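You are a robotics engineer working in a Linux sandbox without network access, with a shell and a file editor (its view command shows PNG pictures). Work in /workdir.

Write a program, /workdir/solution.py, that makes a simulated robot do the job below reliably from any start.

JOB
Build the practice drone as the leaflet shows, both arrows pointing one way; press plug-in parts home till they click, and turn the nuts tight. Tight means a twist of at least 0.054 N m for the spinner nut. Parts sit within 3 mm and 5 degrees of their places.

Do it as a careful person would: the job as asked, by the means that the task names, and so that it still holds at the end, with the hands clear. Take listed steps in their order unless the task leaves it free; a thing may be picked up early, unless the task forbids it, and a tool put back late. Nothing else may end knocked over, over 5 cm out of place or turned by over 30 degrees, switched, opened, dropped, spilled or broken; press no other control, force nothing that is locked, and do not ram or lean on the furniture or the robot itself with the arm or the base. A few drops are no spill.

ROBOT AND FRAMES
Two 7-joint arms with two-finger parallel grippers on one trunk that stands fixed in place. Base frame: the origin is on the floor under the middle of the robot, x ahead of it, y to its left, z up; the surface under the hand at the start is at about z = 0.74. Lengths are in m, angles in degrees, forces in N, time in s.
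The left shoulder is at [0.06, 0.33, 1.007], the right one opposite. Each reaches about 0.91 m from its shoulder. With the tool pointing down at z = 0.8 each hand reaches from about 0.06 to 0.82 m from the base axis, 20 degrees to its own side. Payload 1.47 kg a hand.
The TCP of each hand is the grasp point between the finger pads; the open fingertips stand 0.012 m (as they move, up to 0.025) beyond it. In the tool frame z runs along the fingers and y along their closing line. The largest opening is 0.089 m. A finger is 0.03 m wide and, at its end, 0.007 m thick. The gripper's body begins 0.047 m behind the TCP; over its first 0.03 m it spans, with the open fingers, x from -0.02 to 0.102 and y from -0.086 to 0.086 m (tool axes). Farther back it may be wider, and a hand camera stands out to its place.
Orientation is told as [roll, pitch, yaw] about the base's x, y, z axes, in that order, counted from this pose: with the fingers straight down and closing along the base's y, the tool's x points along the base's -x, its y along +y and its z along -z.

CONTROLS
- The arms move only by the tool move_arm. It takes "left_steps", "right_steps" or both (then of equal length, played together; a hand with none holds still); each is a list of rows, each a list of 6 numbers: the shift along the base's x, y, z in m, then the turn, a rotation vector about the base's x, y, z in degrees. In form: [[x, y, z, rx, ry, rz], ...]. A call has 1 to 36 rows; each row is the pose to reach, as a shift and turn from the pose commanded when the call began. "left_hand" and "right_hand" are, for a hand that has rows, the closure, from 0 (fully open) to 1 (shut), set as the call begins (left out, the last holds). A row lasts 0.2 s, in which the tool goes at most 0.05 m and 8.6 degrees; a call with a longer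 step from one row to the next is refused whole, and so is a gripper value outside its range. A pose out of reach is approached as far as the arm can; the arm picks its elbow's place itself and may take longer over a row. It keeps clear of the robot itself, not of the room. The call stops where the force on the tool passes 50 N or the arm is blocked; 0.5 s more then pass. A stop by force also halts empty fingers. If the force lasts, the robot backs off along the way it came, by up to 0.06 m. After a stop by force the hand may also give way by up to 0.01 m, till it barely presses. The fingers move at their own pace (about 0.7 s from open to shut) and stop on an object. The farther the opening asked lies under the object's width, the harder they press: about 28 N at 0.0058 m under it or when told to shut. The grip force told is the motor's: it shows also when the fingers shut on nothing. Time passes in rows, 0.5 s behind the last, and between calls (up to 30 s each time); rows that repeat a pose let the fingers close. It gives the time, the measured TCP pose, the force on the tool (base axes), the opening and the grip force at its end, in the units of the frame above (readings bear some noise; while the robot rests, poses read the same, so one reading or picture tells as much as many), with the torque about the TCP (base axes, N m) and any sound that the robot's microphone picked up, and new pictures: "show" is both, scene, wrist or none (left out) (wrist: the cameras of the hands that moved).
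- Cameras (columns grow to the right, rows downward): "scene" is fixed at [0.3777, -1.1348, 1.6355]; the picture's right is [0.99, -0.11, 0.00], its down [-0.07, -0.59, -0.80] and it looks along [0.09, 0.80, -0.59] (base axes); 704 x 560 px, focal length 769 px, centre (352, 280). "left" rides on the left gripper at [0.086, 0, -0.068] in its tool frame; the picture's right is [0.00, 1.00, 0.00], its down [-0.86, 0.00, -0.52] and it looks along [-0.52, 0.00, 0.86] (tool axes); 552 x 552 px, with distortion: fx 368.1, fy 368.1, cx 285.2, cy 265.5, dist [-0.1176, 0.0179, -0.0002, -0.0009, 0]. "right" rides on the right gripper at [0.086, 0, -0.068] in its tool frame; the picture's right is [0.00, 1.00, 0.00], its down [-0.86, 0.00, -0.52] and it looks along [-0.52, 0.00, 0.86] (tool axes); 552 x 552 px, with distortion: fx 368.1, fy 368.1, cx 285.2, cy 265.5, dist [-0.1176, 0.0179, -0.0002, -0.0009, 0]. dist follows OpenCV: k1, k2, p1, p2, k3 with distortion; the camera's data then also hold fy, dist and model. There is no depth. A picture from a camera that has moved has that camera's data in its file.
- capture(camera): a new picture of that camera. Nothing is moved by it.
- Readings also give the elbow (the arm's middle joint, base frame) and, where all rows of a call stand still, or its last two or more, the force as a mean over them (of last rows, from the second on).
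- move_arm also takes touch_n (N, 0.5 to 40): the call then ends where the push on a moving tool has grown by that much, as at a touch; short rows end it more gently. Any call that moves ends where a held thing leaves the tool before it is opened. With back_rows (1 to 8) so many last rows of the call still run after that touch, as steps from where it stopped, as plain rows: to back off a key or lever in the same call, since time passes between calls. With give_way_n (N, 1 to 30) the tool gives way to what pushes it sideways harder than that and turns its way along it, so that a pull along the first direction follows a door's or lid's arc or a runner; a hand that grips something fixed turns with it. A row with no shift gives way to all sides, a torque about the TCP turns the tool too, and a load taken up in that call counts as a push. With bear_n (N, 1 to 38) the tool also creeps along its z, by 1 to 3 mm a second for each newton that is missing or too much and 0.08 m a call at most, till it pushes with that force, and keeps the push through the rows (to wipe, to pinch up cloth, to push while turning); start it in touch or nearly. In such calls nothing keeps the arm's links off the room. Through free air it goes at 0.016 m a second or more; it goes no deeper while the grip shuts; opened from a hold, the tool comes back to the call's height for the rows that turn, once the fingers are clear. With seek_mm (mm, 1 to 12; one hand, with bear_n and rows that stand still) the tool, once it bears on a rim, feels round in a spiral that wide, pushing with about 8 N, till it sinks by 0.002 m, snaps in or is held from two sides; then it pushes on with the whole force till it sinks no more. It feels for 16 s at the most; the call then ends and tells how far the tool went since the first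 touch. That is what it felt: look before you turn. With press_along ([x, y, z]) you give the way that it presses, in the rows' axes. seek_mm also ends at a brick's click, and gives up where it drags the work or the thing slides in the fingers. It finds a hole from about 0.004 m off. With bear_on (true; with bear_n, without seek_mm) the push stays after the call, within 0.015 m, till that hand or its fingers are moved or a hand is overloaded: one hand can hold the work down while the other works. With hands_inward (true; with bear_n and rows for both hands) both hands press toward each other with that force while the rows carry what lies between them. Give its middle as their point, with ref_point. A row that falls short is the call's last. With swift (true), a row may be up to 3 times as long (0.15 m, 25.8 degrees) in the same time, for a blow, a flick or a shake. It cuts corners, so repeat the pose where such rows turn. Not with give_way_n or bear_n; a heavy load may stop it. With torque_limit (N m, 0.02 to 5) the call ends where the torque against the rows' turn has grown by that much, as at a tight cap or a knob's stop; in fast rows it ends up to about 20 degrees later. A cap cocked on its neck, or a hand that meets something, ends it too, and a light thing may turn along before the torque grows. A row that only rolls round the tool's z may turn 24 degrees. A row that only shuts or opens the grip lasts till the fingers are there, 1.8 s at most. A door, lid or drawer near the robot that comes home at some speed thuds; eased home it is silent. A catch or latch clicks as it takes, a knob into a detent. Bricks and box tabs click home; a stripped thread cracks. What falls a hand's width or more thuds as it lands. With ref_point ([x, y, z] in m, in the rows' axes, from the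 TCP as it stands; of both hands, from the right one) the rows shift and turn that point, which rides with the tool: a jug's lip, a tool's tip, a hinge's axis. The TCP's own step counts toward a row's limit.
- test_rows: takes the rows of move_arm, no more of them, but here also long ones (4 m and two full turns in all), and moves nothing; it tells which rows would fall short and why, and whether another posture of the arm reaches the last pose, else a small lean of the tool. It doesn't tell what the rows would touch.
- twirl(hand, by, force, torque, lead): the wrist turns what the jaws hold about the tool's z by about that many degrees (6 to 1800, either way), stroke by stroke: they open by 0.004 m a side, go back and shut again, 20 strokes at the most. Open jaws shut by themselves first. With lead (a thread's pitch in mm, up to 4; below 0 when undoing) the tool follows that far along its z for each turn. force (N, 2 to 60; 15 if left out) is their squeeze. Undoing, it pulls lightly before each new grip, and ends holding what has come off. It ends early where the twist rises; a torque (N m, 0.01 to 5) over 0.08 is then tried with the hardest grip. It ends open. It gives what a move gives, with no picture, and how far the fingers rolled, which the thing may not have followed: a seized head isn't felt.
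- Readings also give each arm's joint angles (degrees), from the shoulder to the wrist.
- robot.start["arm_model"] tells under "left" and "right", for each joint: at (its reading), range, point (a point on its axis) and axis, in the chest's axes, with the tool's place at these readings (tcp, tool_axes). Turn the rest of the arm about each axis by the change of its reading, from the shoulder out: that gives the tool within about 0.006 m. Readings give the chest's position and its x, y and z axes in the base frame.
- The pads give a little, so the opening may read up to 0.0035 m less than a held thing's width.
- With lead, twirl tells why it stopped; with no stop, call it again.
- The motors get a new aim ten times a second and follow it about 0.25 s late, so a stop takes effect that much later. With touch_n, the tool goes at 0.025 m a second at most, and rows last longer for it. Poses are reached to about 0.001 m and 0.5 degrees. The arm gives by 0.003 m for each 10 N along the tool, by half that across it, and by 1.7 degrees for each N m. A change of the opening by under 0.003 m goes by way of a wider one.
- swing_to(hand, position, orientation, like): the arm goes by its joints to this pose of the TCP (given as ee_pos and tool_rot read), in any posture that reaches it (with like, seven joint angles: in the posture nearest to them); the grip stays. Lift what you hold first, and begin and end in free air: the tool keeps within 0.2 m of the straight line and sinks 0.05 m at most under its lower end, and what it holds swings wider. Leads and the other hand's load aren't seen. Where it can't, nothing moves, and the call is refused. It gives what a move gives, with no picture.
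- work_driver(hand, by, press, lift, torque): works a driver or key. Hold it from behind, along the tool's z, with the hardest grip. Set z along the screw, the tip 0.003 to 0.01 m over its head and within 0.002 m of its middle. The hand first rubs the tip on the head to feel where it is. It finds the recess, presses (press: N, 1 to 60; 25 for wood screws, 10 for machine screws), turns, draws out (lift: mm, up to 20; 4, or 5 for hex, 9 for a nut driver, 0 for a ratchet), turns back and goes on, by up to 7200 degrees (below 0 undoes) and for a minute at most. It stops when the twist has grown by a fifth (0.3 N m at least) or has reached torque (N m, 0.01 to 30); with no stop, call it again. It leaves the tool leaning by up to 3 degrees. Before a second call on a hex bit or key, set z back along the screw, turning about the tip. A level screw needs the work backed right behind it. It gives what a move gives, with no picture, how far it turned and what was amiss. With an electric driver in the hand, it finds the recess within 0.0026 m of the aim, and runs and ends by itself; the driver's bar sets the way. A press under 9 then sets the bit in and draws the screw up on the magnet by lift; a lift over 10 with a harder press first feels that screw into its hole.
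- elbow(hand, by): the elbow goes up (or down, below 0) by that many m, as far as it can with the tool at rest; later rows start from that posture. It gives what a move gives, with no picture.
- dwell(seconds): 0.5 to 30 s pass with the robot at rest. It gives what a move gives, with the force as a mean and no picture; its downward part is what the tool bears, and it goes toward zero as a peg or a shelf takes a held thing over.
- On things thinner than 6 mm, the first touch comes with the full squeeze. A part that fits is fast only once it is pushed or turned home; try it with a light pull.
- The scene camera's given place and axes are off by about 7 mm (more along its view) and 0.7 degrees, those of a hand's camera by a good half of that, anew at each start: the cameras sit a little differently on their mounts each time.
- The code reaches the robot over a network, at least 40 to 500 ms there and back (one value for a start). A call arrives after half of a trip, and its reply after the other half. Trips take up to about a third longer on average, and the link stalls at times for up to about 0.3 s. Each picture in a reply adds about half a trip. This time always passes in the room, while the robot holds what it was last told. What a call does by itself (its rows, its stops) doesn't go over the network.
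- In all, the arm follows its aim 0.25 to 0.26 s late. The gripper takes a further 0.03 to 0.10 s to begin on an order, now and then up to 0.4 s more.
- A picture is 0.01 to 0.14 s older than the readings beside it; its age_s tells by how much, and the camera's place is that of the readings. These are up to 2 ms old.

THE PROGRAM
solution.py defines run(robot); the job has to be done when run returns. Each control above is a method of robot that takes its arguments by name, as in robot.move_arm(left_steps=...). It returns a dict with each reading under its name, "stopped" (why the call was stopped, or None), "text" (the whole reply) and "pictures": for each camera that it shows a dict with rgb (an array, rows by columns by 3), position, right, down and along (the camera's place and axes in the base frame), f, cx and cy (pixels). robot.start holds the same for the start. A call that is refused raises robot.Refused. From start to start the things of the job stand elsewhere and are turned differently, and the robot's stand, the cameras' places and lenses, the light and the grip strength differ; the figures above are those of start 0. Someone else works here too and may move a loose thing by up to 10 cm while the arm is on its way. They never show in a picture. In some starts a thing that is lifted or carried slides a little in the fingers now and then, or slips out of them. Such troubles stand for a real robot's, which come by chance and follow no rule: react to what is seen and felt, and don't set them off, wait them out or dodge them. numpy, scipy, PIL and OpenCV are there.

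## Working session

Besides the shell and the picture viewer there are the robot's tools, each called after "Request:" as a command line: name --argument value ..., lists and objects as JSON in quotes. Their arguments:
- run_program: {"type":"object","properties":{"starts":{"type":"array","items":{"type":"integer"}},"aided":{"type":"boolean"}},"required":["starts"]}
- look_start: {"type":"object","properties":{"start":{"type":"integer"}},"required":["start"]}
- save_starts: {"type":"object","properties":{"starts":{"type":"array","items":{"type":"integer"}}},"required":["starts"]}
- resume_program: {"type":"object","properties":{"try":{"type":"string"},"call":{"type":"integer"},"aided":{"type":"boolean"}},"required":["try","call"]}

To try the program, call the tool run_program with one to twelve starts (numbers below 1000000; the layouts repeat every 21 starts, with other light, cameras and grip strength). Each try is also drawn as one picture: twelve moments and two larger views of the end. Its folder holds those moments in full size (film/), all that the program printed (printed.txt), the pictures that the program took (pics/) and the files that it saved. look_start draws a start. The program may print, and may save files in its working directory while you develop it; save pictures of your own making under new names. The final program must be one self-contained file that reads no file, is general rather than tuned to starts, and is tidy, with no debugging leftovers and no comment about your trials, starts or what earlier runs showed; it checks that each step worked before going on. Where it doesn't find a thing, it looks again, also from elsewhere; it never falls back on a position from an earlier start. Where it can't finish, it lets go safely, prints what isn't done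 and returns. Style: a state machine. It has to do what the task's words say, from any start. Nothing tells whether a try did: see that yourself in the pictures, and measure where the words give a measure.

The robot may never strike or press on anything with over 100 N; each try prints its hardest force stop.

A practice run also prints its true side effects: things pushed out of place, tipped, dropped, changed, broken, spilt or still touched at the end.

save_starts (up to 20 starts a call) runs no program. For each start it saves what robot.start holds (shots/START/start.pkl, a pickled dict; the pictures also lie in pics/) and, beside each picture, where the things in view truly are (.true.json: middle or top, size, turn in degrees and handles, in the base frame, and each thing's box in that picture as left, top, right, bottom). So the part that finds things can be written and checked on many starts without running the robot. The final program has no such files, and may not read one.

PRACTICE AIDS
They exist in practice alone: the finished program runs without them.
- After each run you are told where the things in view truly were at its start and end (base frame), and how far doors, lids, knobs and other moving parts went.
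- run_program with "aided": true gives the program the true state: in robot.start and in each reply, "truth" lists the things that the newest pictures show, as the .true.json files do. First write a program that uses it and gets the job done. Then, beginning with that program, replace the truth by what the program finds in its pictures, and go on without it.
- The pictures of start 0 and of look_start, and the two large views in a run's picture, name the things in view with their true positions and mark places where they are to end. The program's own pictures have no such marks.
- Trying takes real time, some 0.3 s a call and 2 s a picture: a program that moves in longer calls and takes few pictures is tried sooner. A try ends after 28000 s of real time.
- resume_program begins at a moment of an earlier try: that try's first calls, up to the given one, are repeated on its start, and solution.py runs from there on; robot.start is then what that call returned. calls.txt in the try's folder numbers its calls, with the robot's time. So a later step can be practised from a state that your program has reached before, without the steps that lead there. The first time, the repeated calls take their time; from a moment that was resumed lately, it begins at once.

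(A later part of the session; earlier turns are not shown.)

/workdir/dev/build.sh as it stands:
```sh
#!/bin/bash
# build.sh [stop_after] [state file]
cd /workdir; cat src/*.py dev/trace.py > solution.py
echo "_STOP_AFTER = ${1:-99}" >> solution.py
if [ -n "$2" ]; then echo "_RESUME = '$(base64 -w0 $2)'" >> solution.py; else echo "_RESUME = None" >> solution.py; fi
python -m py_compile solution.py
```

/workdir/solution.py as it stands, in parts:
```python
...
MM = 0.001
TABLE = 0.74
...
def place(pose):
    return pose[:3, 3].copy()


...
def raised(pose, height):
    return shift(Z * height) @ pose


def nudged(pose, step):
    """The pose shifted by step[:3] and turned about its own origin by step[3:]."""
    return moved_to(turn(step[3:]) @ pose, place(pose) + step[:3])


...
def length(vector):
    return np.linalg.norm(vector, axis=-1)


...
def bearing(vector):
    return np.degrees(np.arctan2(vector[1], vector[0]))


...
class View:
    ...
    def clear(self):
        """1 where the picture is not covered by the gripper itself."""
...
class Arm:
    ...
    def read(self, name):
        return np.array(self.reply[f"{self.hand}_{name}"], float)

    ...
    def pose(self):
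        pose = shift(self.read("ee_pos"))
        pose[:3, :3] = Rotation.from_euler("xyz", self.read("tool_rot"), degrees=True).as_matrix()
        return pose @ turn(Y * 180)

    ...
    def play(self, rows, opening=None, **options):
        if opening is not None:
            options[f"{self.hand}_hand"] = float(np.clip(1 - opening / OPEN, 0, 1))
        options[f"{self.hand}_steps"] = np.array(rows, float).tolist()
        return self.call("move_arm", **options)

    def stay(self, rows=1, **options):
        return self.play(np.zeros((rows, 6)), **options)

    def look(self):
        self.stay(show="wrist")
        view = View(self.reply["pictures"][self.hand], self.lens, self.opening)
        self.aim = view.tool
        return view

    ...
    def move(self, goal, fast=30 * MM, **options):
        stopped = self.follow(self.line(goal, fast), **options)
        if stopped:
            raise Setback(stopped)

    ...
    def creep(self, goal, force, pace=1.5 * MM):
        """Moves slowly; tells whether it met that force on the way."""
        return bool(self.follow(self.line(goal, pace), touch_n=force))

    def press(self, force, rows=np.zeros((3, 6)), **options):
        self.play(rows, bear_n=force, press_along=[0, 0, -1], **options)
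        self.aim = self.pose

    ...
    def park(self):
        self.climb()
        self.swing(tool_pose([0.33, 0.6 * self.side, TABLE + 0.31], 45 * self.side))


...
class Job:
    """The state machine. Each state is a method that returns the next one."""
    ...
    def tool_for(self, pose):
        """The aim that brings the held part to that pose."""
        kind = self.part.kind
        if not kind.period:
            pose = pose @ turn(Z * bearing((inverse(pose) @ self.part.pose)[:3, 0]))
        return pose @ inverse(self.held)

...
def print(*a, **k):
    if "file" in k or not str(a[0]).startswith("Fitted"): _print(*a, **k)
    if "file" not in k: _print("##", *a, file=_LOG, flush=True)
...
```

```bash
cd /workdir; cat > dev/nut.sh <<'EOF'
awk '/^MODE/{f=1} /^check/{f=0} f' runs/$1/trace.txt | grep -v "'show'" | sed -e "s/{'by': \([0-9]*\), 'force': \([0-9]*\)[^}]*}/\1,\2/; s/('frame', \[\([^,]*\), \([^,]*\), [^]]*\]/(F \1 \2/; s/'fingers rolled'/rolled/; s/the force on the tool changed by as much as was asked/TOUCH/; s/it has come off its thread and is still held/OFF/; s/the twist at the wrist rose to the torque asked for/TWIST/; s/J=\[[^]]*\]//; s/0\.\([0-9][0-9][0-9]\)/\1/g; s/  */ /g; s/[',]//g; s/\.0 / /g"
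EOF
bash dev/nut.sh 017_start22 | head -105 | cut -c1-200
```

```text
MODE 3
 428 930.2 l move_6 [659.8 74.3 108.6] y-21.6 t0.1 F[ 0.5 -0.8 -0.6] w15.5 
 TRUTH over [(F 511 052 -126 0) (eller [0.66 074 805] 53 0) (motor [0.66 074 794] -3 0) (r nut [0.66 074 834] 145 0)]
 err [ 94730015 -51670373 37110336]
 430 932.1 l move_3 [660.8 74.1 106.3] y-21.6 t0.1 F[0.2 0. 0.4] w15.5 
 431 933.9 l move_6 {touch_n: 3} [660.6 73.8 102.3] y-21.6 t0.1 F[-0.6 -0.6 0.6] w15.5 
 TRUTH on [(F 512 052 -126 0) (eller [0.66 074 805] 53 0) (motor [0.66 074 794] -3 0) (r nut [0.66 074 827] 145 0)]
 err [ 07939837 -29034852 -5.85451833]
 433 936.2 l move_4 {hand: 0.73} [660.6 73.8 102.4] y-21.6 t0.1 F[-0.7 0.1 -0.5] w24 
 TRUTH released [(F 512 052 -126 0) (eller [0.66 074 805] 53 0) (motor [0.66 074 794] -3 0) (r nut [0.66 074 825] 145 0)]
 435 937.8 l move_1 [660.6 74. 101.4] y-21.6 t0.1 F[ 1.5 0.9 -0.1] w24 
 436 942.5 l twirl 18020 [660.1 74.2 101.2] y-81.7 t0.1 F[-1.3 -0.9 1.6] w15.5 [pop] OFF {rolled: 60 strokes: 1}
 TRUTH twirl [(F 512 052 -126 0) (eller [0.66 075 805] 53 1) (motor [0.66 074 794] -3 1) (r nut [0.66 075 825] 84 1)]
 438 944.6 l move_4 {hand: 1.0} [660.1 74.3 101.3] y-81.5 t0 F[ 0.2 -1.2 0.5] w15.5 
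 439 946.2 l move_7 {touch_n: 7} [660.3 73.7 101.1] y-81.5 t0.1 F[-0.5 -0.6 0.5] w15.5 TOUCH 
 TRUTH relatch [(F 512 052 -126 0) (eller [661 075 805] 53 0) (motor [0.66 074 794] -3 0) (r nut [0.66 074 825] 84 0)]
 441 948 l move_1 [660.3 73.9 101.1] y-81.5 t0.1 F[-0.5 -1.6 0. ] w15.5 
 442 949.5 l move_5 [660.4 74.3 101.2] y-81.5 t0.1 F[-1.3 -1. -0.4] w15.5 {mean: [-0.95 -1.37 0.15]}
 443 950.7 l move_3 [660.5 74.4 101.3] y-79.9 t0.2 F[-1.1 -0.4 0.1] w15.5 
 444 952.7 l move_7 {touch_n: 7} [660.3 73.8 101. ] y-79.9 t0.2 F[0.5 0.6 0. ] w15.5 TOUCH 
 TRUTH relatch [(F 512 052 -126 0) (eller [0.66 075 805] 53 1) (motor [0.66 075 794] -3 1) (r nut [0.66 075 825] 86 1)]
 446 954.5 l move_2 [660. 73.9 100.9] y-79.4 t0.2 F[-0.1 1.2 -0.1] w15.5 
 447 956 l move_5 [659.8 73.6 100.9] y-79.4 t0.3 F[ 0.7 1.3 -0.3] w15.5 {mean: [0.19 0.92 0.11]}
 448 957 l move_2 [659.8 73.6 101.2] y-78.1 t0.1 F[-0.1 0.5 0.4] w15.5 
 449 958.8 l move_7 {touch_n: 7} [660.2 73.5 100.6] y-78.1 t0.1 F[-0.5 -1.1 0.7] w15.5 TOUCH 
 TRUTH relatch [(F 512 052 -126 0) (eller [661 075 805] 53 0) (motor [0.66 074 794] -3 0) (r nut [0.66 074 825] 87 0)]
 451 960.5 l move_2 [660.1 75. 103. ] y-78 t0 F[-1.1 0.3 -0.8] w15.5 
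 452 962.1 l move_5 [660.1 74.8 102.9] y-78.1 t0.1 F[ 0.1 0.2 -0.4] w15.5 {mean: [-0.53 0.26 -0.15]}
 453 963 l move_2 [660. 74.7 102.6] y-76.7 t0.1 F[ 0.2 -0.1 0.3] w15.5 
 454 965.3 l move_7 {touch_n: 7} [660.6 73.8 100.5] y-76.8 t0 F[-1. -1.1 0.5] w15.5 TOUCH 
 TRUTH relatch [(F 512 052 -126 0) (eller [661 075 805] 53 1) (motor [0.66 074 794] -3 1) (r nut [0.66 075 825] 88 1)]
 456 967.3 l move_3 [660. 75.4 102.2] y-76.2 t0.1 F[0.1 0.1 1. ] w15.5 
 457 968.8 l move_5 [659.9 75.1 102.2] y-76.2 t0.1 F[-0.8 1.4 0. ] w15.5 {mean: [-0.39 0.9 0.72]}
 458 969.8 l move_2 [659.8 75. 102.1] y-75 t0.2 F[-0.8 0.2 -1.2] w15.5 
 459 971.7 l move_7 {touch_n: 7} [660.1 73.8 100.4] y-75 t0.1 F[ 0.1 -0.6 5.4] w15.5 
 TRUTH relatch [(F 512 052 -126 0) (eller [0.66 075 805] 53 0) (motor [0.66 074 794] -3 0) (r nut [0.66 074 825] 90 0)]
 461 973.9 l move_4 [659.7 74.3 100.6] y-75 t0.1 F[ 1.4 -2.1 2.5] w15.5 
 462 975.4 l move_5 [659.5 74.3 100.6] y-75 t0.1 F[ 0.9 -1.5 2.5] w15.5 {mean: [1.23 -1.78 2.41]}
 463 976.4 l move_2 [659.6 74.6 100.7] y-73.6 t0.2 F[-0.1 -1.8 2.8] w15.5 
 464 978.9 l move_7 {touch_n: 7} [659.7 74.1 100.4] y-73.6 t0.5 F[ 0. -3.1 1.6] w15.5 TOUCH 
 TRUTH relatch [(F 512 052 -126 0) (eller [0.66 076 805] 53 2) (motor [0.66 075 794] -3 2) (r nut [0.66 076 826] 91 2)]
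 466 981 l move_4 [659.6 74.9 102.3] y-73.6 t0.1 F[ 0.5 0.4 -0.1] w15.5 
 467 982.6 l move_5 [659.7 74.8 102.6] y-73.6 t0.2 F[ 0.2 -0.7 0.8] w15.5 {mean: [0 0.08 -0.12]}
 468 1040.4 l twirl 90020 [659.2 73.7 101.4] y-73.9 t1.3 F[0.3 1.2 0.5] w24.7 {rolled: 900 strokes: 7}
 TRUTH twirl [(F 512 052 -126 0) (eller [0.66 074 806] 46 0) (motor [0.66 074 795] -10 0) (r nut [0.66 074 825] -86 0)]
 470 1098 l twirl 90020 [661.2 73.5 100.7] y-74 t1.1 F[-0.2 0.9 -0.1] w24.7 {rolled: 900 strokes: 7}
 TRUTH twirl [(F 512 052 -126 0) (eller [0.66 074 806] 46 0) (motor [0.66 074 795] -10 0) (r nut [0.66 074 823] 94 0)]
 472 1132 l twirl 90020 [660.7 72.8 101.2] y-37.1 t1.8 F[-0.9 0.5 0.2] w25.2 TWIST {rolled: 311 strokes: 5}
 TRUTH twirl [(F 512 052 -126 0) (eller [0.66 074 806] 49 0) (motor [0.66 075 795] -7 0) (r nut [0.66 075 822] 140 0)]
 474 1134.3 l move_4 {hand: 1.0} [660.7 72.8 101.2] y-37.1 t1.8 F[ 0.1 -0.6 -0.4] w16.1 
 475 1136.2 l move_7 {touch_n: 7} [661.2 72.7 99.9] y-37.1 t1.8 F[ 0. -1. 0.7] w16.1 TOUCH 
 TRUTH relatch [(F 512 052 -126 0) (eller [661 074 805] 49 0) (motor [0.66 074 794] -7 0) (r nut [0.66 074 821] 140 0)]
 477 1138 l move_2 [661.1 72.8 101.1] y-37.1 t1.8 F[-0.8 -0.2 0.6] w16.1 
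 478 1139.5 l move_5 [661.1 72.8 101. ] y-37.1 t1.8 F[ 0.7 -0.3 0.1] w16.1 {mean: [-0.11 0.04 0.05]}
 479 1140.7 l move_3 [660.6 73.6 101.6] y-35.3 t1.5 F[-0.5 -0.5 -0.5] w16.1 
 480 1142.6 l move_7 {touch_n: 7} [661.3 73.2 99.4] y-35.3 t1.6 F[ 0.4 -0.9 0.8] w16.1 TOUCH 
 TRUTH relatch [(F 512 052 -126 0) (eller [0.66 074 805] 50 0) (motor [0.66 075 794] -6 0) (r nut [0.66 075 0.82] 141 0)]
 482 1144.6 l move_3 [660.6 73.4 102.7] y-35.3 t1.6 F[-0.7 1.4 -0.5] w16.1 
 483 1146.1 l move_5 [660.7 73.4 102.9] y-35.3 t1.7 F[-0.3 -0.8 -0.4] w16.1 {mean: [-0.27 -0.2 0.04]}
 484 1147.1 l move_2 [660.7 73.3 103. ] y-33.5 t1.6 F[-0.2 -0.3 0.2] w16.1 
 485 1149.2 l move_7 {touch_n: 7} [661. 72. 99.5] y-33.5 t1.8 F[ 0.5 -0.2 0.3] w16.1 TOUCH 
 TRUTH relatch [(F 512 052 -126 0) (eller [0.66 074 805] 52 1) (motor [0.66 074 794] -4 1) (r nut [0.66 074 821] 143 1)]
 487 1151.4 l move_4 [660.3 73.4 102.4] y-33.5 t1.7 F[-0.4 -1.5 -0.4] w16.1 
 488 1153.1 l move_5 [660.4 73.9 102.5] y-33.5 t1.6 F[-0.8 -0.8 0.2] w16.1 {mean: [-0.96 -1.7 0.0]}
 489 1154.1 l move_2 [660.3 73.9 102.3] y-32.2 t1.9 F[ 0.5 -2.4 0.4] w16.1 
 490 1156.4 l move_7 {touch_n: 7} [661.1 73.1 99.2] y-32.1 t1.8 F[ 0. -0.3 1.2] w16.1 TOUCH 
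 TRUTH relatch [(F 512 052 -126 0) (eller [0.66 074 805] 52 0) (motor [0.66 075 794] -4 0) (r nut [0.66 075 0.82] 143 0)]
 492 1158.7 l move_4 [661. 73.6 102.3] y-32.2 t1.8 F[-1.4 0. -0.7] w16.1 
 493 1160.3 l move_5 [661.3 73.5 102.5] y-32.2 t1.8 F[-1.6 -0.2 -1. ] w16.1 {mean: [-1.28 -0.37 -0.77]}
 494 1161.2 l move_2 [661.3 73.5 102.6] y-30.8 t1.7 F[-0.7 0.2 -0.3] w16.1 
 495 1163.2 l move_7 {touch_n: 7} [661.3 72.9 99.1] y-30.8 t1.6 F[-0.9 0.6 3.4] w16.1 
 TRUTH relatch [(F 512 052 -126 0) (eller [661 074 805] 52 1) (motor [0.66 074 794] -4 1) (r nut [0.66 074 821] 144 1)]
 497 1165.5 l move_5 [660.4 73.4 101. ] y-30.3 t1.6 F[-0.6 0.5 -0.2] w16.1 
 498 1167.2 l move_5 [660.4 73.4 100.5] y-30.3 t1.6 F[0.2 0.8 1.3] w16.1 {mean: [0.16 0.09 0.14]}
 499 1168.2 l move_2 [660.4 73.4 100.5] y-29 t1.6 F[0.7 0. 0.5] w16.1 
 500 1170.1 l move_7 {touch_n: 7} [661.1 73. 99. ] y-28.9 t1.5 F[ 0.1 -0.4 0.5] w16.1 TOUCH 
 TRUTH relatch [(F 512 052 -126 0) (eller [0.66 074 805] 53 1) (motor [0.66 075 794] -3 1) (r nut [659 075 821] 144 1)]
 502 1172.7 l move_6 [661.2 73. 102.6] y-29 t2 F[-1.4 -1.6 -0.6] w16.1 
 503 1174.2 l move_5 [661.6 73.5 102.9] y-28.9 t1.9 F[-0.8 -0.6 -1.4] w16.1 {mean: [-1.65 -1.5 -1.19]}
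 504 1186.4 l twirl 18020 [661. 73.2 102.4] y-57.6 t2 F[ 0.2 -0.8 0. ] w24.7 TWIST {rolled: 20 strokes: 2}
 TRUTH twirl [(F 512 052 -126 0) (eller [0.66 074 806] 47 0) (motor [0.66 075 795] -8 0) (r nut [0.66 075 822] 139 0)]
## mode 3 - p p p p p twist 
 506 1188.3 l move_3 {hand: 0.73} [661. 73.2 102.4] y-57.6 t2 F[-0.9 -0.7 0.1] w24.7 
 507 1190.9 l move_10 [660.4 73.2 153.1] y-57.6 t2 F[ 0.2 -0.4 -0.8] w24.7 
MODE 0
 533 1244.4 r move_6 [534.1 -95.3 109.6] y23.4 t0.1 F[ 0.3 -0.6 -0.3] w15.5 
 TRUTH over [(F 512 052 -126 0) (eller [535 -096 805] -126 0) (motor [534 -096 794] 174 0) (r nut [534 -095 834] 100 0)]
 err [ 71394492 -74184621 -04338399]
 535 1246.5 r move_4 [535.6 -96. 106.7] y23.7 t0.2 F[0.2 0.4 0.3] w15.5 
 536 1248.3 r move_6 {touch_n: 3} [535.4 -96.5 104.3] y23.7 t0.2 F[ 0.3 -0.3 -0.8] w15.5 
 TRUTH on [(F 512 052 -126 0) (eller [535 -096 805] -126 0) (motor [534 -096 794] 174 0) (r nut [535 -096 829] 101 0)]
 err [-62347692 23763192 -7.67907026]
 538 1266.2 r move_3 {bear_n: 8 seek_mm: 2} [536.1 -95.9 97.7] y24.9 t0.3 F[-0.1 0.1 7.7] w15.5 [pop] {the right tool went since the first touch: [0005 0003 -003]}
 TRUTH seek [(F 512 052 -126 0) (eller [535 -096 804] -124 0) (motor [535 -096 794] 176 0) (r nut [535 -096 825] 100 0)]
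 540 1269 r move_4 {hand: 0.73} [535.9 -95.9 97.7] y25 t0.3 F[-0.4 0.6 0. ] w24 
 TRUTH released [(F 512 052 -126 0) (eller [535 -096 805] -124 0) (motor [535 -096 794] 176 0) (r nut [535 -096 825] 100 0)]
 542 1270.6 r move_1 [534.5 -96.2 93.2] y23.9 t0.5 F[-1. -0.2 3. ] w24 [snap] 
 543 1289.7 r twirl 1806 [534. -96.3 95. ] y23.8 t0.4 F[-0.3 -0.7 0.4] w23.7 [pop] {rolled: 180 strokes: 3}
 TRUTH twirl [(F 512 051 -126 0) (eller [534 -097 806] -127 0) (motor [534 -097 795] 171 0) (r nut [534 -097 826] -74 0)]
 545 1292.1 r move_4 {hand: 1.0} [534. -96.4 95. ] y23.8 t0.4 F[ 0.1 -0.1 0.6] w15.6 
 546 1293.6 r move_7 {touch_n: 7} [534.3 -97.1 93.7] y23.8 t0.4 F[-0.4 0. 0.1] w15.6 TOUCH 
 TRUTH relatch [(F 512 051 -126 0) (eller [534 -097 805] -127 0) (motor [534 -097 794] 170 0) (r nut [534 -097 825] -75 0)]
 548 1295.7 r move_3 [534.4 -96.2 96.3] y23.8 t0.6 F[ 0.8 -0.9 -0.6] w15.6 
 549 1297.2 r move_5 [534.3 -96.1 96.4] y23.8 t0.6 F[ 1.5 -2. -0.8] w15.6 {mean: [1.38 -2.04 -0.14]}
 550 1298.4 r move_3 [533.4 -95.9 96. ] y25.8 t0.8 F[ 1.7 -0.8 0.7] w15.6 
```

```bash
cd /workdir && for k in 22 23 30 32 36 37 38; do echo "== $k"; bash dev/nut.sh 017_start$k | grep -A1 "MODE\|pop\|snap\|thud" | grep -v "^--\|move_6 \[" | sed 's/TRUTH.*(eller/(/; s/(F [^)]*)//' | awk '/^MODE/{printf "\n%s",$0;next} {printf "%s", ($1 ~ /^[0-9]/ ? "\n" : "") $0}' | sed -E 's/\[[-0-9. ]+ +[-0-9.]+ +([-0-9.]+) ?\] y/z\1 y/; s/\[[-0-9.]+ [-0-9.]+ ([0-9.]+)\] (-?[0-9]+ [0-9]+)\)/\1 \2)/g' | cut -c1-170; done
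```

```text
== 22

MODE 3
 436 942.5 l twirl 18020 z101.2 y-81.7 t0.1 F[-1.3 -0.9 1.6] w15.5 [pop] OFF {rolled: 60 strokes: 1} ( 805 53 1) (motor 794 -3 1) (r nut 825 84 1)]
MODE 0
 538 1266.2 r move_3 {bear_n: 8 seek_mm: 2} z97.7 y24.9 t0.3 F[-0.1 0.1 7.7] w15.5 [pop] {the right tool went since the first touch: [0005 0003 -003]} ( 804 -124 0) (moto
 542 1270.6 r move_1 z93.2 y23.9 t0.5 F[-1. -0.2 3. ] w24 [snap] 
 543 1289.7 r twirl 1806 z95. y23.8 t0.4 F[-0.3 -0.7 0.4] w23.7 [pop] {rolled: 180 strokes: 3} ( 806 -127 0) (motor 795 171 0) (r nut 826 -74 0)]
 561 1313.3 r move_7 {touch_n: 7} z93.9 y28.9 t0.4 F[0.3 0.7 0.8] w15.6 [snap] TOUCH  ( 805 -122 0) (motor 794 176 0) (r nut 825 -71 0)]
 565 1320.5 r twirl 90010 z96.5 y7.7 t0.6 F[-0.1 -0.6 0.1] w15.6 [pop] OFF {rolled: 21 strokes: 1} ( 807 -123 1) (motor 797 175 1) (r nut 828 -92 1)]
 576 1483.7 r move_2 z95.1 y-77 t0.8 F[ 0. 1.2 -0.5] w15.5 [snap] 
 577 1485.3 r move_5 z95.2 y-77 t0.8 F[ 0.1 1. -0.1] w15.5 {mean: [-0.01 0.72 -0.17]}
MODE 1
 614 1574.6 r twirl 90010 z102.7 y21.1 t0.4 F[-0.5 0.9 0.4] w15.4 [pop] OFF {rolled: 31 strokes: 1} ( 805 -125 1) (motor 794 175 1) (r nut 825 -177 1)]
MODE 2
 686 1854.5 r twirl 90020 z100.8 y9.5 t0.6 F[ 0.6 0.2 -0.4] w15.7 [pop] OFF {rolled: 224 strokes: 3} ( 805 62 0) (motor 794 -123 0) (r nut 824 -96 0)]
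== 23

MODE 2
 593 1332.7 l twirl 90020 z100. y-49.2 t0.3 F[-0.5 0.5 -0.8] w15.9 [pop] OFF {rolled: 31 strokes: 1} ( 805 -94 0) (motor 794 27 0) (r nut 825 -18 0)]
MODE 3
 667 1596.3 r twirl 18020 z100.8 y-33.3 t0.4 F[ 0.2 -1.1 -0.5] w15.7 [pop] OFF {rolled: 60 strokes: 1} ( 805 -93 0) (motor 794 -93 0) (r nut 825 -108 0)]
MODE 0
MODE 1
 849 2070.8 r twirl 1806 z100.8 y36.4 t0.3 F[-0.6 0.5 -0.8] w15.7 [pop] OFF {rolled: 21 strokes: 1} ( 805 -90 0) (motor 794 -90 0) (r nut 825 105 0)]
== 30

MODE 0
 512 1200 l twirl 1806 z100.8 y-125.4 t0.2 F[ 1. 0.5 -0.8] w15.9 [pop] OFF {rolled: 111 strokes: 2} ( 805 -83 0) (motor 794 -146 0) (r nut 825 21 0)]
MODE 1
 614 1530.6 r twirl 1806 z100.1 y-144.4 t0.1 F[ 1.1 -0.7 0.1] w15.8 [pop] OFF {rolled: 160 strokes: 2} ( 805 84 0) (motor 794 87 0) (r nut 825 -69 0)]
MODE 2
 713 1840.2 r twirl 18020 z100.1 y29.3 t0.1 F[-0.3 -0.8 -0.1] w16 [pop] OFF {rolled: 1 strokes: 1} ( 805 -89 1) (motor 794 31 1) (r nut 826 -125 1)]
MODE 3
 816 2160.2 r twirl 18020 z101.6 y-134.4 t0.1 F[ 0.9 -0.9 -0.4] w15.7 [pop] OFF {rolled: 180 strokes: 2} ( 805 -91 0) (motor 794 27 0) (r nut 825 1 0)]
 820 2172 r move_20 {touch_n: 7} z102. y161.7 t0.4 F[ 0.6 -0.1 0.7] w15.7 [snap] TOUCH  ( 805 -83 0) (motor 794 35 0) (r nut 826 -63 1)]
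 824 2183.1 r twirl 90020 z101.7 y113.3 t0.4 F[-0.5 0.8 -0.3] w15.7 [pop] OFF {rolled: 113 strokes: 2} ( 805 -82 0) (motor 794 34 0) (r nut 825 -111 0)]
== 32

MODE 3
 465 1088.7 r twirl 18020 z101.7 y13.2 t0.5 F[0. 0.4 0.1] w15.3 [pop] OFF {rolled: 21 strokes: 1} ( 805 -8 1) (motor 794 -8 1) (r nut 825 57 1)]
== 36

MODE 3
 581 1329.8 l twirl 18020 z101.6 y-140.5 t0.3 F[0.2 0.9 0.3] w16.1 [pop] OFF {rolled: 107 strokes: 2} ( 805 0 0) (motor 794 -61 0) (r nut 825 -118 0)]
MODE 0
 681 1659.4 l move_3 {bear_n: 8 seek_mm: 2} z100.3 y-16.9 t0.5 F[-0.7 -1. 7.9] w15.7 [pop] {the left tool went since the first touch: [0001 0002 -0016]} ( 804 0 0) (motor
 689 1673.3 l move_7 {touch_n: 7} z94.6 y-48.4 t0.4 F[ 0. -2.1 0.4] w15.6 [snap] TOUCH  ( 805 -22 0) (motor 794 117 0) (r nut 828 24 0)]
 691 1675.4 l move_2 z95.6 y-48.4 t0.4 F[-0.3 0.9 -0.7] w15.6 [pop] 
 692 1677.1 l move_5 z95.8 y-48.4 t0.4 F[-0.1 0.3 1. ] w15.6 {mean: [0.05 -0.02 -0.08]}
 694 1680.5 l move_7 {touch_n: 7} z95. y-46.4 t0.5 F[-1.4 0.1 4.8] w15.6 [snap]  ( 805 -22 0) (motor 794 117 0) (r nut 828 26 0)]
 698 1688.9 l twirl 90010 z95.9 y-106.4 t0.4 F[-0.8 -0.2 2. ] w15.6 [pop] OFF {rolled: 60 strokes: 1} ( 806 -25 2) (motor 795 114 2) (r nut 829 -34 0)]
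 704 1782.1 l twirl 90010 z94.4 y-15.1 t0.4 F[-0.6 0.6 -0.1] w4.3 [pop] OFF {rolled: 793 strokes: 6} ( 805 166 1) (motor 794 121 1)]
 710 1851.7 l twirl 90010 z94.7 y-69.3 t0.7 F[ 0.3 -0.8 0.1] w4.3 [snap] OFF {rolled: 154 strokes: 3} ( 805 -149 0) (motor 794 122 0)]
MODE 1
 846 2176.3 r twirl 1806 z99.9 y-47 t0.7 F[ 0.4 -0.9 1. ] w15.5 [pop] OFF {rolled: 60 strokes: 1} ( 805 -9 1) (motor 794 -4 1) (r nut 825 88 1)]
MODE 2
 986 2579.9 r twirl 18020 z100.2 y-58.3 t0.3 F[-0.1 0.2 -0.4] w15.5 [pop] OFF {rolled: 86 strokes: 2} ( 805 -6 1) (motor 794 61 1) (r nut 825 -103 1)]
== 37

MODE 3
 452 1098.2 l twirl 18020 z100.7 y162.8 t0.5 F[ 0. -0.4 0.5] w15.8 [pop] OFF {rolled: 160 strokes: 2} ( 805 -118 1) (motor 794 -56 1) (r nut 825 37 1)]
MODE 0
 610 1591.8 r twirl 1806 z103.4 y-78.1 t0.6 F[-0.6 0.2 0.9] w16 [pop] OFF {rolled: 11 strokes: 1} ( 806 72 2) (motor 795 71 2) (r nut 826 8 2)]
MODE 1
 710 1932.1 l move_5 {hand: 0.83} z105.9 y-22.4 t0.7 F[ 0.4 -0.4 0.1] w15.9 [thud] {mean: [-0.03 -0.03 -0.21]} grip 0.1
MODE 2
 766 2072.2 r move_10 {touch_n: 3} z101.8 y23.1 t0.2 F[-1.3 0. 0.7] w15.5 [pop]  ( 806 -114 1) (motor 795 -173 1) (r nut 826 73 1)]
== 38

MODE 3
 511 1238.7 r twirl 18020 z101. y-101.9 t0.2 F[-1. -0.1 0.1] w15.6 [pop] OFF {rolled: 113 strokes: 2} ( 805 178 1) (motor 794 -61 1) (r nut 825 -3 1)]
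MODE 0
 609 1568.9 r twirl 1806 z101.2 y-124.2 t0.3 F[-0.7 0.4 0.3] w15.5 [pop] OFF {rolled: 150 strokes: 2} ( 805 -8 0) (motor 794 -8 0) (r nut 825 104 0)]
MODE 1
 711 1913.9 r twirl 1806 z93.5 y-139.4 t0.1 F[-0.2 0.3 0.5] w16 [pop] OFF {rolled: 180 strokes: 2} ( 805 -13 0) (motor 794 112 0) (r nut 825 -170 0)]
 714 1921.5 r move_20 {touch_n: 7} z93.8 y20.7 t0.3 F[-3. -2.3 5.8] w16 [snap] 
 715 1926.3 r move_20 {touch_n: 7} z93.6 y-179.2 t0.3 F[-1.5 -3.5 9.3] w16 
 720 1939.1 r twirl 90010 z93.6 y118 t0.4 F[ 1. 0.2 -1.2] w16 [pop] OFF {rolled: 103 strokes: 2} ( 805 -8 0) (motor 794 117 0) (r nut 825 88 0)]
 722 1947.1 r twirl 90010 z93.5 y-69.4 t0.4 F[-2.1 -0.4 0.8] w16 [snap] OFF {rolled: 188 strokes: 2} ( 805 -15 0) (motor 794 112 0) (r nut 825 -99 0)]
 724 1972.8 r twirl 90010 z95.3 y40.1 t0.6 F[ 0.1 -0.1 0.4] w16 [pop] OFF {rolled: 250 strokes: 3} ( 806 35 5) (motor 795 117 5) (r nut 825 3 5)]
 740 2140.6 r move_3 z94.1 y-3.5 t0.5 F[ 0.1 0.4 -1.4] w15.5 [snap] 
 741 2142.4 r move_5 z94.8 y-3.5 t0.5 F[-0.1 1. -1.4] w15.5 {mean: [0.69 -0.35 -1.9]}
 742 2149.3 r twirl 18020 z95.4 y-85.5 t0.5 F[-0.7 0.5 0.4] w15.5 [pop] OFF {rolled: 82 strokes: 2} ( 805 93 1) (motor 794 120 1) (r nut 821 170 1)]
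MODE 2
 776 2233.9 l move_10 {touch_n: 3} z100.7 y-19.9 t0.2 F[ 0. 0.3 -0.2] w16.1 [pop] TOUCH  ( 805 -5 0) (motor 794 175 0) (r nut 825 3 0)]
```

```bash
cd /workdir && cat dev/e10.py | head -40; cut -c1-130 runs/012_start0/printed.txt | awk 'NR<100 || NR>125' | awk '/heard/ || NR%3==0 || !/^ +(down|up|yaw)/' | head -70
```

```text
def lg(b,h,o,tag): print(tag,(b.pos(h)*1e3).round(1),o[h+'_tool_rot'],'F',o.get(h+'_mean force'),o[h+'_torque'],o[h+'_grip_width'],extra(o))
def run(robot):
    b=Bot(robot); t=time.time()
    swing(b,'right',[0.4,-0.5,1.0],rpy(0,0,-90))
    h='left'
    pick2(b,h,'blue motor',[.602,.26],-120,.028,.011,'blue');g=over(b,h,'blue motor',fp(106,-106,31),FY,.028,.011,'blue',.012)
    log(b,h,to(b,h,g+[0,0,.003],step=.001,slow=.001),'in')
    def st():
        o2=shot(b,h,'a');print([true(o2,n,g) for n in ('blue motor','practice drone frame')])
    def press(fmax,stop=True,n=40):
        for i in range(n):
            o=b.rel(h,[0,0,-.0006],n=1,hold=3);lg(b,h,o,'  down')
            if o[h+'_mean force'][2]>fmax or (stop and 'snap' in o['text']): break
    def unload(extra_mm):
        for i in range(30):
            o=b.rel(h,[0,0,.001],n=1,hold=3);lg(b,h,o,'  up')
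            if o[h+'_mean force'][2]<.7: break
        for i in range(extra_mm):
            o=b.rel(h,[0,0,.001],n=1,hold=3);lg(b,h,o,'  up')
    def turn(w,n,tag):
        for i in range(n):
            o=b.rel(h,[0,0,0],w,n=1,hold=3);lg(b,h,o,tag)
            if 'pop' in o['text']: break
        st()
        lg(b,h,b.rel(h,[0,0,0],-np.array(w)*(i+1),n=i+1,hold=3),'back')
    press(20);st();unload(6);st();press(5,False)
    turn([.5,0,0],10,' roll');press(20);unload(0);press(4,False)
    turn([0,.5,0],10,' pitch');press(20);unload(0);press(4,False)
    turn([0,0,1],8,' yaw');press(20);unload(3);st()
    print(time.time()-t)
swing t 2.1 ik [ -26.6  -18.4    0.   130.2   -0.    68.3 -116.6] 0.0 got [-24.9, -18.5, -1.5, 130.3, -0.4, 68.1, -116.1] err mm [
swing t 4.4 ik [  7.4  16.9   0.  103.3   0.   59.8  97.4] 0.0 got [7.3, 17.0, 0.0, 103.2, 0.1, 59.8, 97.0] err mm [ 0.4  0.  -0.3
swing t 6.8 ik [  7.4  24.4   0.  109.2   0.   46.5  57.4] 0.0 got [6.6, 24.3, 0.8, 109.4, -0.3, 46.2, 57.4] err mm [-0.8  0.4 -0.
{'name': 'blue motor', 'centre': [0.602, 0.26, 0.763], 'size': [0.028, 0.028, 0.046], 'yaw': -10.0, 'tilt': 0, 'foot_top_z': [0.74
down 0.7757 t 11.4 [602.3 260.2 774.9] [0.1, 0.0, -130.2] F [-0.4, 0.4, -0.3] T [0.0, 0.02, 0.0] w 0.0439 0.1 
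shut t 12.8 [602.4 260.2 774.9] [0.2, 0.0, -130.2] F [-0.1, 0.9, -0.4] T [-0.01, 0.02, 0.0] w 0.0279 27.9 
lift t 15.0 [601.6 260.3 788.1] [0.2, 0.0, -130.2] F [-0.3, -0.8, -1.6] T [-0.02, 0.02, 0.01] w 0.0279 28.1 
lift t 18.0 [601.6 259.5 895.6] [0.2, 0.0, -130.2] F [0.0, 0.5, -0.4] T [0.02, -0.01, 0.0] w 0.0279 27.8 
{'name': 'blue motor', 'centre': [0.602, 0.26, 0.884], 'size': [0.028, 0.028, 0.046], 'yaw': -10.0, 'tilt': 0, 'foot_top_z': [0.86
swing t 20.4 ik [ 26.4  -0.2   0.  133.2   0.   47.   25.9] 0.0 got [22.1, -0.3, 4.3, 133.3, 0.2, 47.0, 25.9] err mm [-0.6 -0.5  0
{'name': 'blue motor', 'centre': [0.446, 0.138, 0.865], 'size': [0.028, 0.028, 0.046], 'yaw': -60.0, 'tilt': 0, 'foot_top_z': [0.8
over [445.8 138.3 806.7] t 23.7 [446.  139.2 818.9] [0.2, 0.0, 179.7] F [-0.3, 0.2, -0.7] T [-0.01, 0.0, 0.02] w 0.0279 28.1 
in t 27.1 [446.3 138.1 810.8] [0.2, 0.0, 179.7] F [0.2, 0.4, 2.0] T [-0.01, 0.0, -0.01] w 0.0279 27.8 
  down [446.2 138.3 810.5] [0.2, 0.0, 179.7] F [-1.95, 1.09, 4.67] [0.01, 0.07, -0.03] 0.0279 
  down [446.7 137.6 808. ] [0.0, -0.2, 179.8] F [-1.04, 0.54, 0.97] [0.1, 0.09, 0.03] 0.0279 heard: snap
[{'name': 'blue motor', 'centre': [0.446, 0.138, 0.796], 'size': [0.028, 0.028, 0.046], 'yaw': -60.0, 'tilt': 0, 'foot_top_z': [0.
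  up [446.  137.9 809.7] [0.0, -0.2, 179.7] F [-0.37, 0.22, -2.53] [0.08, 0.09, 0.06] 0.0279 
  up [446.3 137.6 814. ] [0.0, -0.2, 179.7] F [-0.15, 0.06, -1.96] [0.13, 0.11, -0.01] 0.0279 
[{'name': 'blue motor', 'centre': [0.447, 0.138, 0.802], 'size': [0.028, 0.028, 0.046], 'yaw': -60.0, 'tilt': 2, 'foot_top_z': [0.
  down [446.2 137.7 814.3] [0.0, -0.2, 179.7] F [0.38, -0.03, -2.04] [0.11, 0.11, 0.0] 0.0279 
  down [445.9 137.9 812. ] [0.2, 0.1, 179.7] F [-0.25, 0.38, -1.57] [-0.03, -0.09, 0.01] 0.0279 
  down [445.4 138.  810. ] [0.2, 0.1, 179.7] F [-0.54, 0.28, -1.42] [0.01, -0.08, 0.05] 0.0279 
  down [446.1 138.3 808.5] [0.2, 0.2, 179.6] F [-0.13, 0.44, -1.18] [-0.02, -0.11, -0.03] 0.0279 
  down [445.4 138.1 807.1] [0.2, 0.2, 179.7] F [-0.73, 0.04, -0.86] [-0.02, -0.09, -0.01] 0.0279 
  down [445.3 138.3 805.9] [0.2, 0.1, 179.7] F [-1.31, 0.83, 2.28] [0.02, -0.04, -0.06] 0.0279 
 roll [445.4 138.1 805.8] [-0.1, 0.0, 179.7] F [-4.29, 1.69, 6.0] [-0.18, 0.06, 0.03] 0.0279 
 roll [445.5 138.  805.8] [-0.4, 0.0, 179.7] F [-4.06, 1.26, 5.9] [-0.22, 0.05, -0.02] 0.0279 
 roll [445.5 137.8 805.6] [-1.0, 0.0, 179.8] F [-4.31, 1.66, 6.04] [-0.2, 0.08, 0.01] 0.0279 
 roll [445.8 137.6 805.8] [-1.3, 0.0, 179.8] F [-2.33, 1.39, 4.72] [-0.27, 0.06, -0.03] 0.0279 
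 roll [446.2 137.6 805.6] [-1.7, -0.1, 179.5] F [-2.53, 0.24, 4.45] [-0.42, 0.11, -0.01] 0.0279 
 roll [446.2 137.6 805.6] [-1.8, 0.0, 179.5] F [-1.92, -0.79, 2.74] [-0.59, 0.1, -0.02] 0.0279 
 roll [446.3 137.4 805.5] [-2.4, -0.2, 179.5] F [-2.47, -0.66, 4.57] [-0.61, 0.06, 0.08] 0.0281 
 roll [446.3 137.3 805.4] [-2.8, 0.0, 179.5] F [-0.4, -0.84, 3.64] [-0.7, 0.05, -0.07] 0.0281 
 roll [446.3 137.2 805.3] [-3.1, 0.0, 179.5] F [-0.38, -1.92, 3.31] [-0.74, -0.01, 0.07] 0.0281 
 roll [446.3 137.1 805.2] [-3.4, 0.1, 179.4] F [-0.51, -1.85, 3.6] [-0.76, 0.04, -0.07] 0.0286 
[{'name': 'blue motor', 'centre': [0.447, 0.138, 0.794], 'size': [0.028, 0.028, 0.046], 'yaw': -60.0, 'tilt': 0, 'foot_top_z': [0.
back [446.3 138.6 804.5] [-0.2, -0.2, 179.6] F [2.49, -1.93, 2.13] [0.18, -0.04, 0.01] 0.0278 
  down [446.3 138.5 804.5] [-0.2, -0.2, 179.6] F [2.45, -0.2, 2.7] [0.14, -0.03, -0.04] 0.0278 
  down [446.2 138.5 804.5] [-0.1, -0.2, 179.6] F [0.6, 0.58, 6.92] [0.18, -0.04, -0.03] 0.0278 
  down [446.3 138.5 804.5] [-0.1, -0.2, 179.6] F [-3.56, 2.53, 12.55] [0.14, 0.02, 0.02] 0.0278 
  down [446.3 138.5 804.5] [-0.1, -0.1, 179.6] F [-3.36, 2.97, 15.83] [0.08, 0.15, -0.03] 0.0278 
  down [446.5 138.4 804.5] [-0.1, -0.1, 179.6] F [-6.5, 2.41, 19.02] [0.05, 0.14, -0.02] 0.0278 
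  up [446.6 138.4 804.4] [0.0, 0.0, 179.6] F [-5.25, 2.46, 19.69] [0.08, 0.15, -0.04] 0.0278 
  up [446.8 138.3 804.4] [0.0, -0.1, 179.6] F [-2.59, 2.53, 13.83] [0.07, 0.06, -0.06] 0.0278 
  up [446.7 138.3 804.4] [0.0, 0.0, 179.6] F [1.21, -1.06, 4.15] [0.04, -0.03, -0.02] 0.0278 
  down [446.  138.6 804.4] [-0.1, -0.1, 179.6] F [-0.3, 1.94, 2.93] [0.01, -0.04, 0.01] 0.0278 
 pitch [446.  138.5 804.4] [-0.1, -0.3, 179.7] F [1.05, 2.75, 3.79] [0.01, -0.09, -0.05] 0.0278 
 pitch [446.1 138.5 804.4] [-0.1, -0.5, 179.7] F [0.89, 2.61, 4.1] [0.0, -0.15, -0.04] 0.0278 
 pitch [446.3 138.4 804.4] [-0.2, -1.2, 179.7] F [0.47, 2.65, 4.01] [0.0, -0.1, -0.05] 0.0278 
 pitch [446.4 138.4 804.4] [-0.1, -1.6, 179.8] F [0.9, 2.34, 3.92] [0.0, -0.12, -0.07] 0.0278 
 pitch [446.6 138.4 804.4] [-0.1, -2.3, 179.6] F [0.55, 2.14, 3.45] [-0.01, -0.11, 0.08] 0.0278 
 pitch [446.7 138.3 804.4] [-0.1, -2.5, 179.6] F [0.54, 1.89, 3.71] [0.03, -0.1, -0.01] 0.0278 
 pitch [446.8 138.4 804.3] [0.1, -3.3, 179.7] F [0.34, 2.24, 3.89] [0.11, -0.09, -0.02] 0.0278 
 pitch [446.9 138.3 804.3] [0.0, -3.5, 179.7] F [0.44, 2.17, 4.07] [0.02, -0.13, -0.02] 0.0278 
 pitch [447.1 138.3 804.3] [0.0, -4.2, 179.7] F [0.93, 0.79, 3.94] [0.02, -0.12, 0.0] 0.0278 
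 pitch [447.5 138.1 804.4] [0.0, -4.9, 179.8] F [0.5, 0.77, 3.81] [0.0, -0.09, -0.06] 0.0278 
[{'name': 'blue motor', 'centre': [0.446, 0.138, 0.794], 'size': [0.028, 0.028, 0.046], 'yaw': -60.0, 'tilt': 0, 'foot_top_z': [0.
back [445.6 138.3 804.2] [0.2, -0.4, 179.7] F [-0.63, 0.92, 5.19] [0.09, 0.1, 0.02] 0.0278 
  down [445.6 138.3 804.2] [0.2, -0.3, 179.7] F [-1.1, 1.36, 5.14] [0.07, 0.07, 0.04] 0.0278 
  down [445.7 138.2 804.2] [0.2, -0.3, 179.7] F [-2.71, 1.93, 9.38] [0.11, 0.12, 0.02] 0.0278 
 yaw [445.7 137.8 804. ] [0.0, 0.1, -173.3] F [-1.48, -0.52, 4.67] [0.04, 0.05, -0.33] 0.0278 
[{'name': 'blue motor', 'centre': [0.445, 0.138, 0.794], 'size': [0.028, 0.028, 0.046], 'yaw': -57.0, 'tilt': 0, 'foot_top_z': [0.
back [446.3 137.8 803.7] [0.0, 0.2, -179.9] F [-1.17, 0.38, 6.48] [-0.05, 0.01, 0.31] 0.0278 
  down [446.4 137.8 803.7] [0.0, 0.2, -179.9] F [-1.08, 0.42, 6.35] [-0.03, 0.02, 0.32] 0.0278 
  down [446.5 137.8 803.7] [0.0, 0.2, 179.9] F [-2.8, -0.07, 10.44] [0.0, 0.06, 0.29] 0.0278 
  down [446.6 137.8 803.7] [0.0, 0.2, 179.9] F [-3.34, 0.36, 12.79] [-0.03, 0.06, 0.24] 0.0278 
  down [446.8 137.7 803.7] [0.0, 0.2, 179.8] F [-5.18, 1.45, 17.21] [0.03, 0.1, 0.18] 0.0278 
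  down [447.2 137.6 803.4] [-0.1, 0.2, 179.7] F [-6.87, 4.4, 21.32] [0.08, 0.14, 0.06] 0.0278 
  up [447.3 137.8 803.3] [-0.1, 0.2, 179.6] F [-3.6, 2.59, 13.15] [0.03, 0.08, 0.06] 0.0278 
  up [447.2 137.7 803.3] [-0.1, 0.3, 179.6] F [1.59, 0.61, 5.58] [0.0, -0.01, 0.05] 0.0278 
```

```bash
cd /workdir && cat > dev/x2.py <<'EOF'

def _tr(arm, tag, look=True):
    if look: arm.look()
    p = place(arm.pose); s = ""
    if look:
        ts = [t for t in arm.reply["truth"] if length(np.array(t["centre"][:2]) - p[:2]) < .02 or "frame" in t["name"]]
        s = " ".join(f"{t['name'].split()[-1][0]}:" + (f"{t['centre'][0]*1e3:.0f},{t['centre'][1]*1e3:.0f}," if "frame" in t["name"] else "") + f"{t['centre'][2]*1e3:.0f}/{t['yaw']:.0f}/{t['tilt']}" for t in ts)
    print(tag, f"z{(p[2]-TABLE)/MM:.1f} y{bearing(arm.pose[:3,0]):.0f} F{arm.read('contact_force')} Tz{arm.read('torque')[2]} w{arm.opening/MM:.1f}", s, *arm.sounds); r = list(arm.sounds); arm.sounds.clear(); return r
def _roll(by, n): return [np.r_[0, 0, 0, 0, 0, by * (k + 1) / n] for k in range(n)]
EOF
cat > dev/x3.py <<'EOF'
def _screw(self):
    arm = self.arm; tool = self.tool_for(self.plan.goal); self.sounds.clear()
    arm.move(raised(tool, 13 * MM), fast=4 * MM); arm.look()
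    arm.move(raised(tool, 10 * MM), fast=MM)
    arm.creep(raised(tool, 6.3 * MM), 3, pace=.7 * MM); _tr(arm, "on"); print("CALL", _N[0])
    arm.stay(4, opening=.024); _tr(arm, "released")
    arm.move(nudged(raised(tool, 5 * MM), np.r_[0, 0, 0, 0, 0, 120])); _tr(arm, "back"); print("CALL", _N[0])
    for i in range(10):
        arm.stay(3, opening=0); arm.press(8)
        for j in range(2):
            st = arm.play(_roll(-140, 10), bear_n=8, torque_limit=.08); arm.aim = arm.pose
            _tr(arm, f"turn{i} {arm.reply['time_s']}", False)
            if st: print(st); break
        arm.stay(3, opening=.024); _tr(arm, " open")
        if st: break
        arm.move(nudged(raised(tool, (5 - .62 * (i + 1)) * MM), np.r_[0, 0, 0, 0, 0, 120]))
    print("CALL", _N[0])
Job.screw = _screw
_r = _restore
def _restore(job, d):
    _r(job, d); _N[0] = 0
    job.todo = [s for s in job.todo if s.arm == "red"]
    for a in job.arms: a.aim = a.pose; a.park()
EOF
dev/build.sh 99 runs/015_start21/state_0079.pkz && cat dev/x2.py dev/x3.py >> solution.py
```

```text
(no output)
```

Request:
run_program --starts '[21]' --aided true

```text
start 21: the program ran to its end; ended at 386 s after 158 calls; force stops 0; side effects: none; picture: runs/018_start21/film.png
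truly, at the start (base frame, m): practice drone frame middle [0.551, 0.032, 0.761], turned 179.0 degrees; black propeller middle [0.612, 0.5, 0.761], turned 15.0 degrees; orange propeller middle [0.639, 0.395, 0.761], turned 15.0 degrees; black propeller middle [0.626, 0.448, 0.761], turned 15.0 degrees; orange propeller middle [0.653, 0.343, 0.761], turned 15.0 degrees; red motor middle [0.35, 0.47, 0.763], turned -163.0 degrees; green motor middle [0.46, 0.542, 0.763], turned -59.0 degrees; blue motor middle [0.602, 0.261, 0.763], turned -10.0 degrees; yellow motor middle [0.399, 0.606, 0.763], turned -96.0 degrees; spinner nut middle [0.392, -0.101, 0.751], turned 153.0 degrees; spinner nut middle [0.401, 0.048, 0.751], turned -93.0 degrees; spinner nut middle [0.365, -0.371, 0.751], turned -77.0 degrees; spinner nut middle [0.475, -0.283, 0.759], turned 132.0 degrees; flight controller middle [0.409, -0.439, 0.749], turned -69.0 degrees; white canopy middle [0.736, -0.418, 0.753], turned -136.0 degrees; flight battery middle [0.604, -0.191, 0.752], turned 95.0 degrees
truly, at the end (base frame, m): practice drone frame middle [0.552, 0.035, 0.761], turned 180.0 degrees; black propeller middle [0.612, 0.5, 0.761], turned 15.0 degrees; orange propeller middle [0.639, 0.395, 0.761], turned 15.0 degrees; black propeller middle [0.657, -0.072, 0.805], turned 180.0 degrees; orange propeller middle [0.653, 0.343, 0.761], turned 15.0 degrees; red motor middle [0.657, -0.071, 0.794], turned -120.0 degrees; green motor middle [0.46, 0.542, 0.763], turned -59.0 degrees; blue motor middle [0.602, 0.261, 0.763], turned -10.0 degrees; yellow motor middle [0.399, 0.606, 0.763], turned -96.0 degrees; spinner nut middle [0.392, -0.101, 0.751], turned 153.0 degrees; spinner nut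 middle [0.401, 0.048, 0.751], turned -93.0 degrees; spinner nut middle [0.659, -0.171, 0.748], turned 157.0 degrees; spinner nut middle [0.475, -0.283, 0.759], turned 132.0 degrees; flight controller middle [0.409, -0.439, 0.749], turned -69.0 degrees; white canopy middle [0.736, -0.418, 0.753], turned -136.0 degrees; flight battery middle [0.604, -0.191, 0.752], turned 95.0 degrees
on z103.3 y30 F[-0.1  1.1  0.4] Tz0.03 w15.5 f:551,34,761/180/0 p:805/0/0 m:794/-120/0 n:828/-44/0
CALL 85
released z102.5 y30 F[-0.1  0.   0.1] Tz-0.01 w23.4 f:551,34,761/180/0 p:805/0/0 m:794/-120/0
back z102.9 y149 F[-0.2 -0.5  0.8] Tz-0.04 w23.4 f:551,34,761/180/0 p:805/0/0 m:794/-120/0
CALL 90
turn0 216.8 z101.4 y9 F[-1.7 -2.5  8.1] Tz0.01 w0.0 
turn0 219.8 z101.5 y-131 F[-0.7 -0.9  7.5] Tz0.0 w0.0 
 open z101.6 y-131 F[ 0.5 -0.1 -0.8] Tz-0.03 w24.1 f:551,34,761/180/0 p:805/0/0 m:794/-120/0
turn1 241.1 z93.9 y10 F[-3.6 -2.1  8.2] Tz0.02 w4.3 
turn1 245.8 z94.0 y-130 F[-3.  -0.8  7.3] Tz-0.01 w4.3 
 open z94.0 y-130 F[-0.3  0.3  0.1] Tz-0.05 w24.1 f:551,35,761/180/0 p:805/-166/0 m:794/-120/0
turn2 266.6 z93.8 y10 F[-2.4 -0.4  8.9] Tz0.02 w4.4 
turn2 270.1 z94.1 y-130 F[-4.6 -3.1  8.8] Tz0.04 w4.4 
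 open z93.8 y-130 F[ 0.4 -0.1 -0.9] Tz0.02 w23.8 f:552,34,761/180/0 p:805/-122/0 m:794/-120/0
turn3 290.6 z93.8 y9 F[ 3.6 -1.2  8.8] Tz0.05 w4.2 
turn3 293.3 z93.9 y-131 F[-0.6 -2.2  8.3] Tz-0.02 w4.2 
 open z94.0 y-131 F[ 0.7 -0.3 -0.7] Tz-0.01 w24.1 f:552,34,761/180/0 p:805/-163/0 m:794/-120/0
turn4 314.2 z93.8 y9 F[ 1.1 -2.1  8.3] Tz0.1 w4.4 
turn4 316.9 z93.8 y-131 F[-0.3 -1.3  9.3] Tz-0.01 w4.4 
 open z93.8 y-131 F[ 0.3  0.3 -0.2] Tz0.03 w23.8 f:552,34,761/180/0 p:805/-88/0 m:794/-120/0
turn5 337.5 z91.9 y10 F[5.3 0.3 8.4] Tz0.06 w16.2 
turn5 340.6 z91.6 y-130 F[-3.8 -4.8  9.3] Tz0.03 w16.2 
 open z91.7 y-130 F[-0.1  0.5 -0.2] Tz0.01 w23.3 f:552,34,761/180/0 p:805/-138/0 m:794/-120/0
turn6 361.4 z94.1 y9 F[ 1.5 -1.5  8. ] Tz0.04 w4.2 
turn6 364.0 z94.0 y-130 F[ 0.  -1.   8.5] Tz0.02 w4.2 
 open z94.0 y-130 F[ 0.2 -0.5  0.3] Tz0.01 w23.9 f:552,36,761/-180/0 p:805/-33/0 m:794/-120/0
turn7 383.1 z94.1 y99 F[1.3 0.2 1.9] Tz0.0 w4.5 
stopped in row 5 (right hand): the torque grew by the amount asked; the commanded pose is now the measured one
 open z94.1 y99 F[-0.7 -0.5  0.4] Tz-0.01 w24.1 f:552,35,761/180/0 p:805/180/0 m:794/-120/0
CALL 158
done 2/16 sim 385.4 real 403
```

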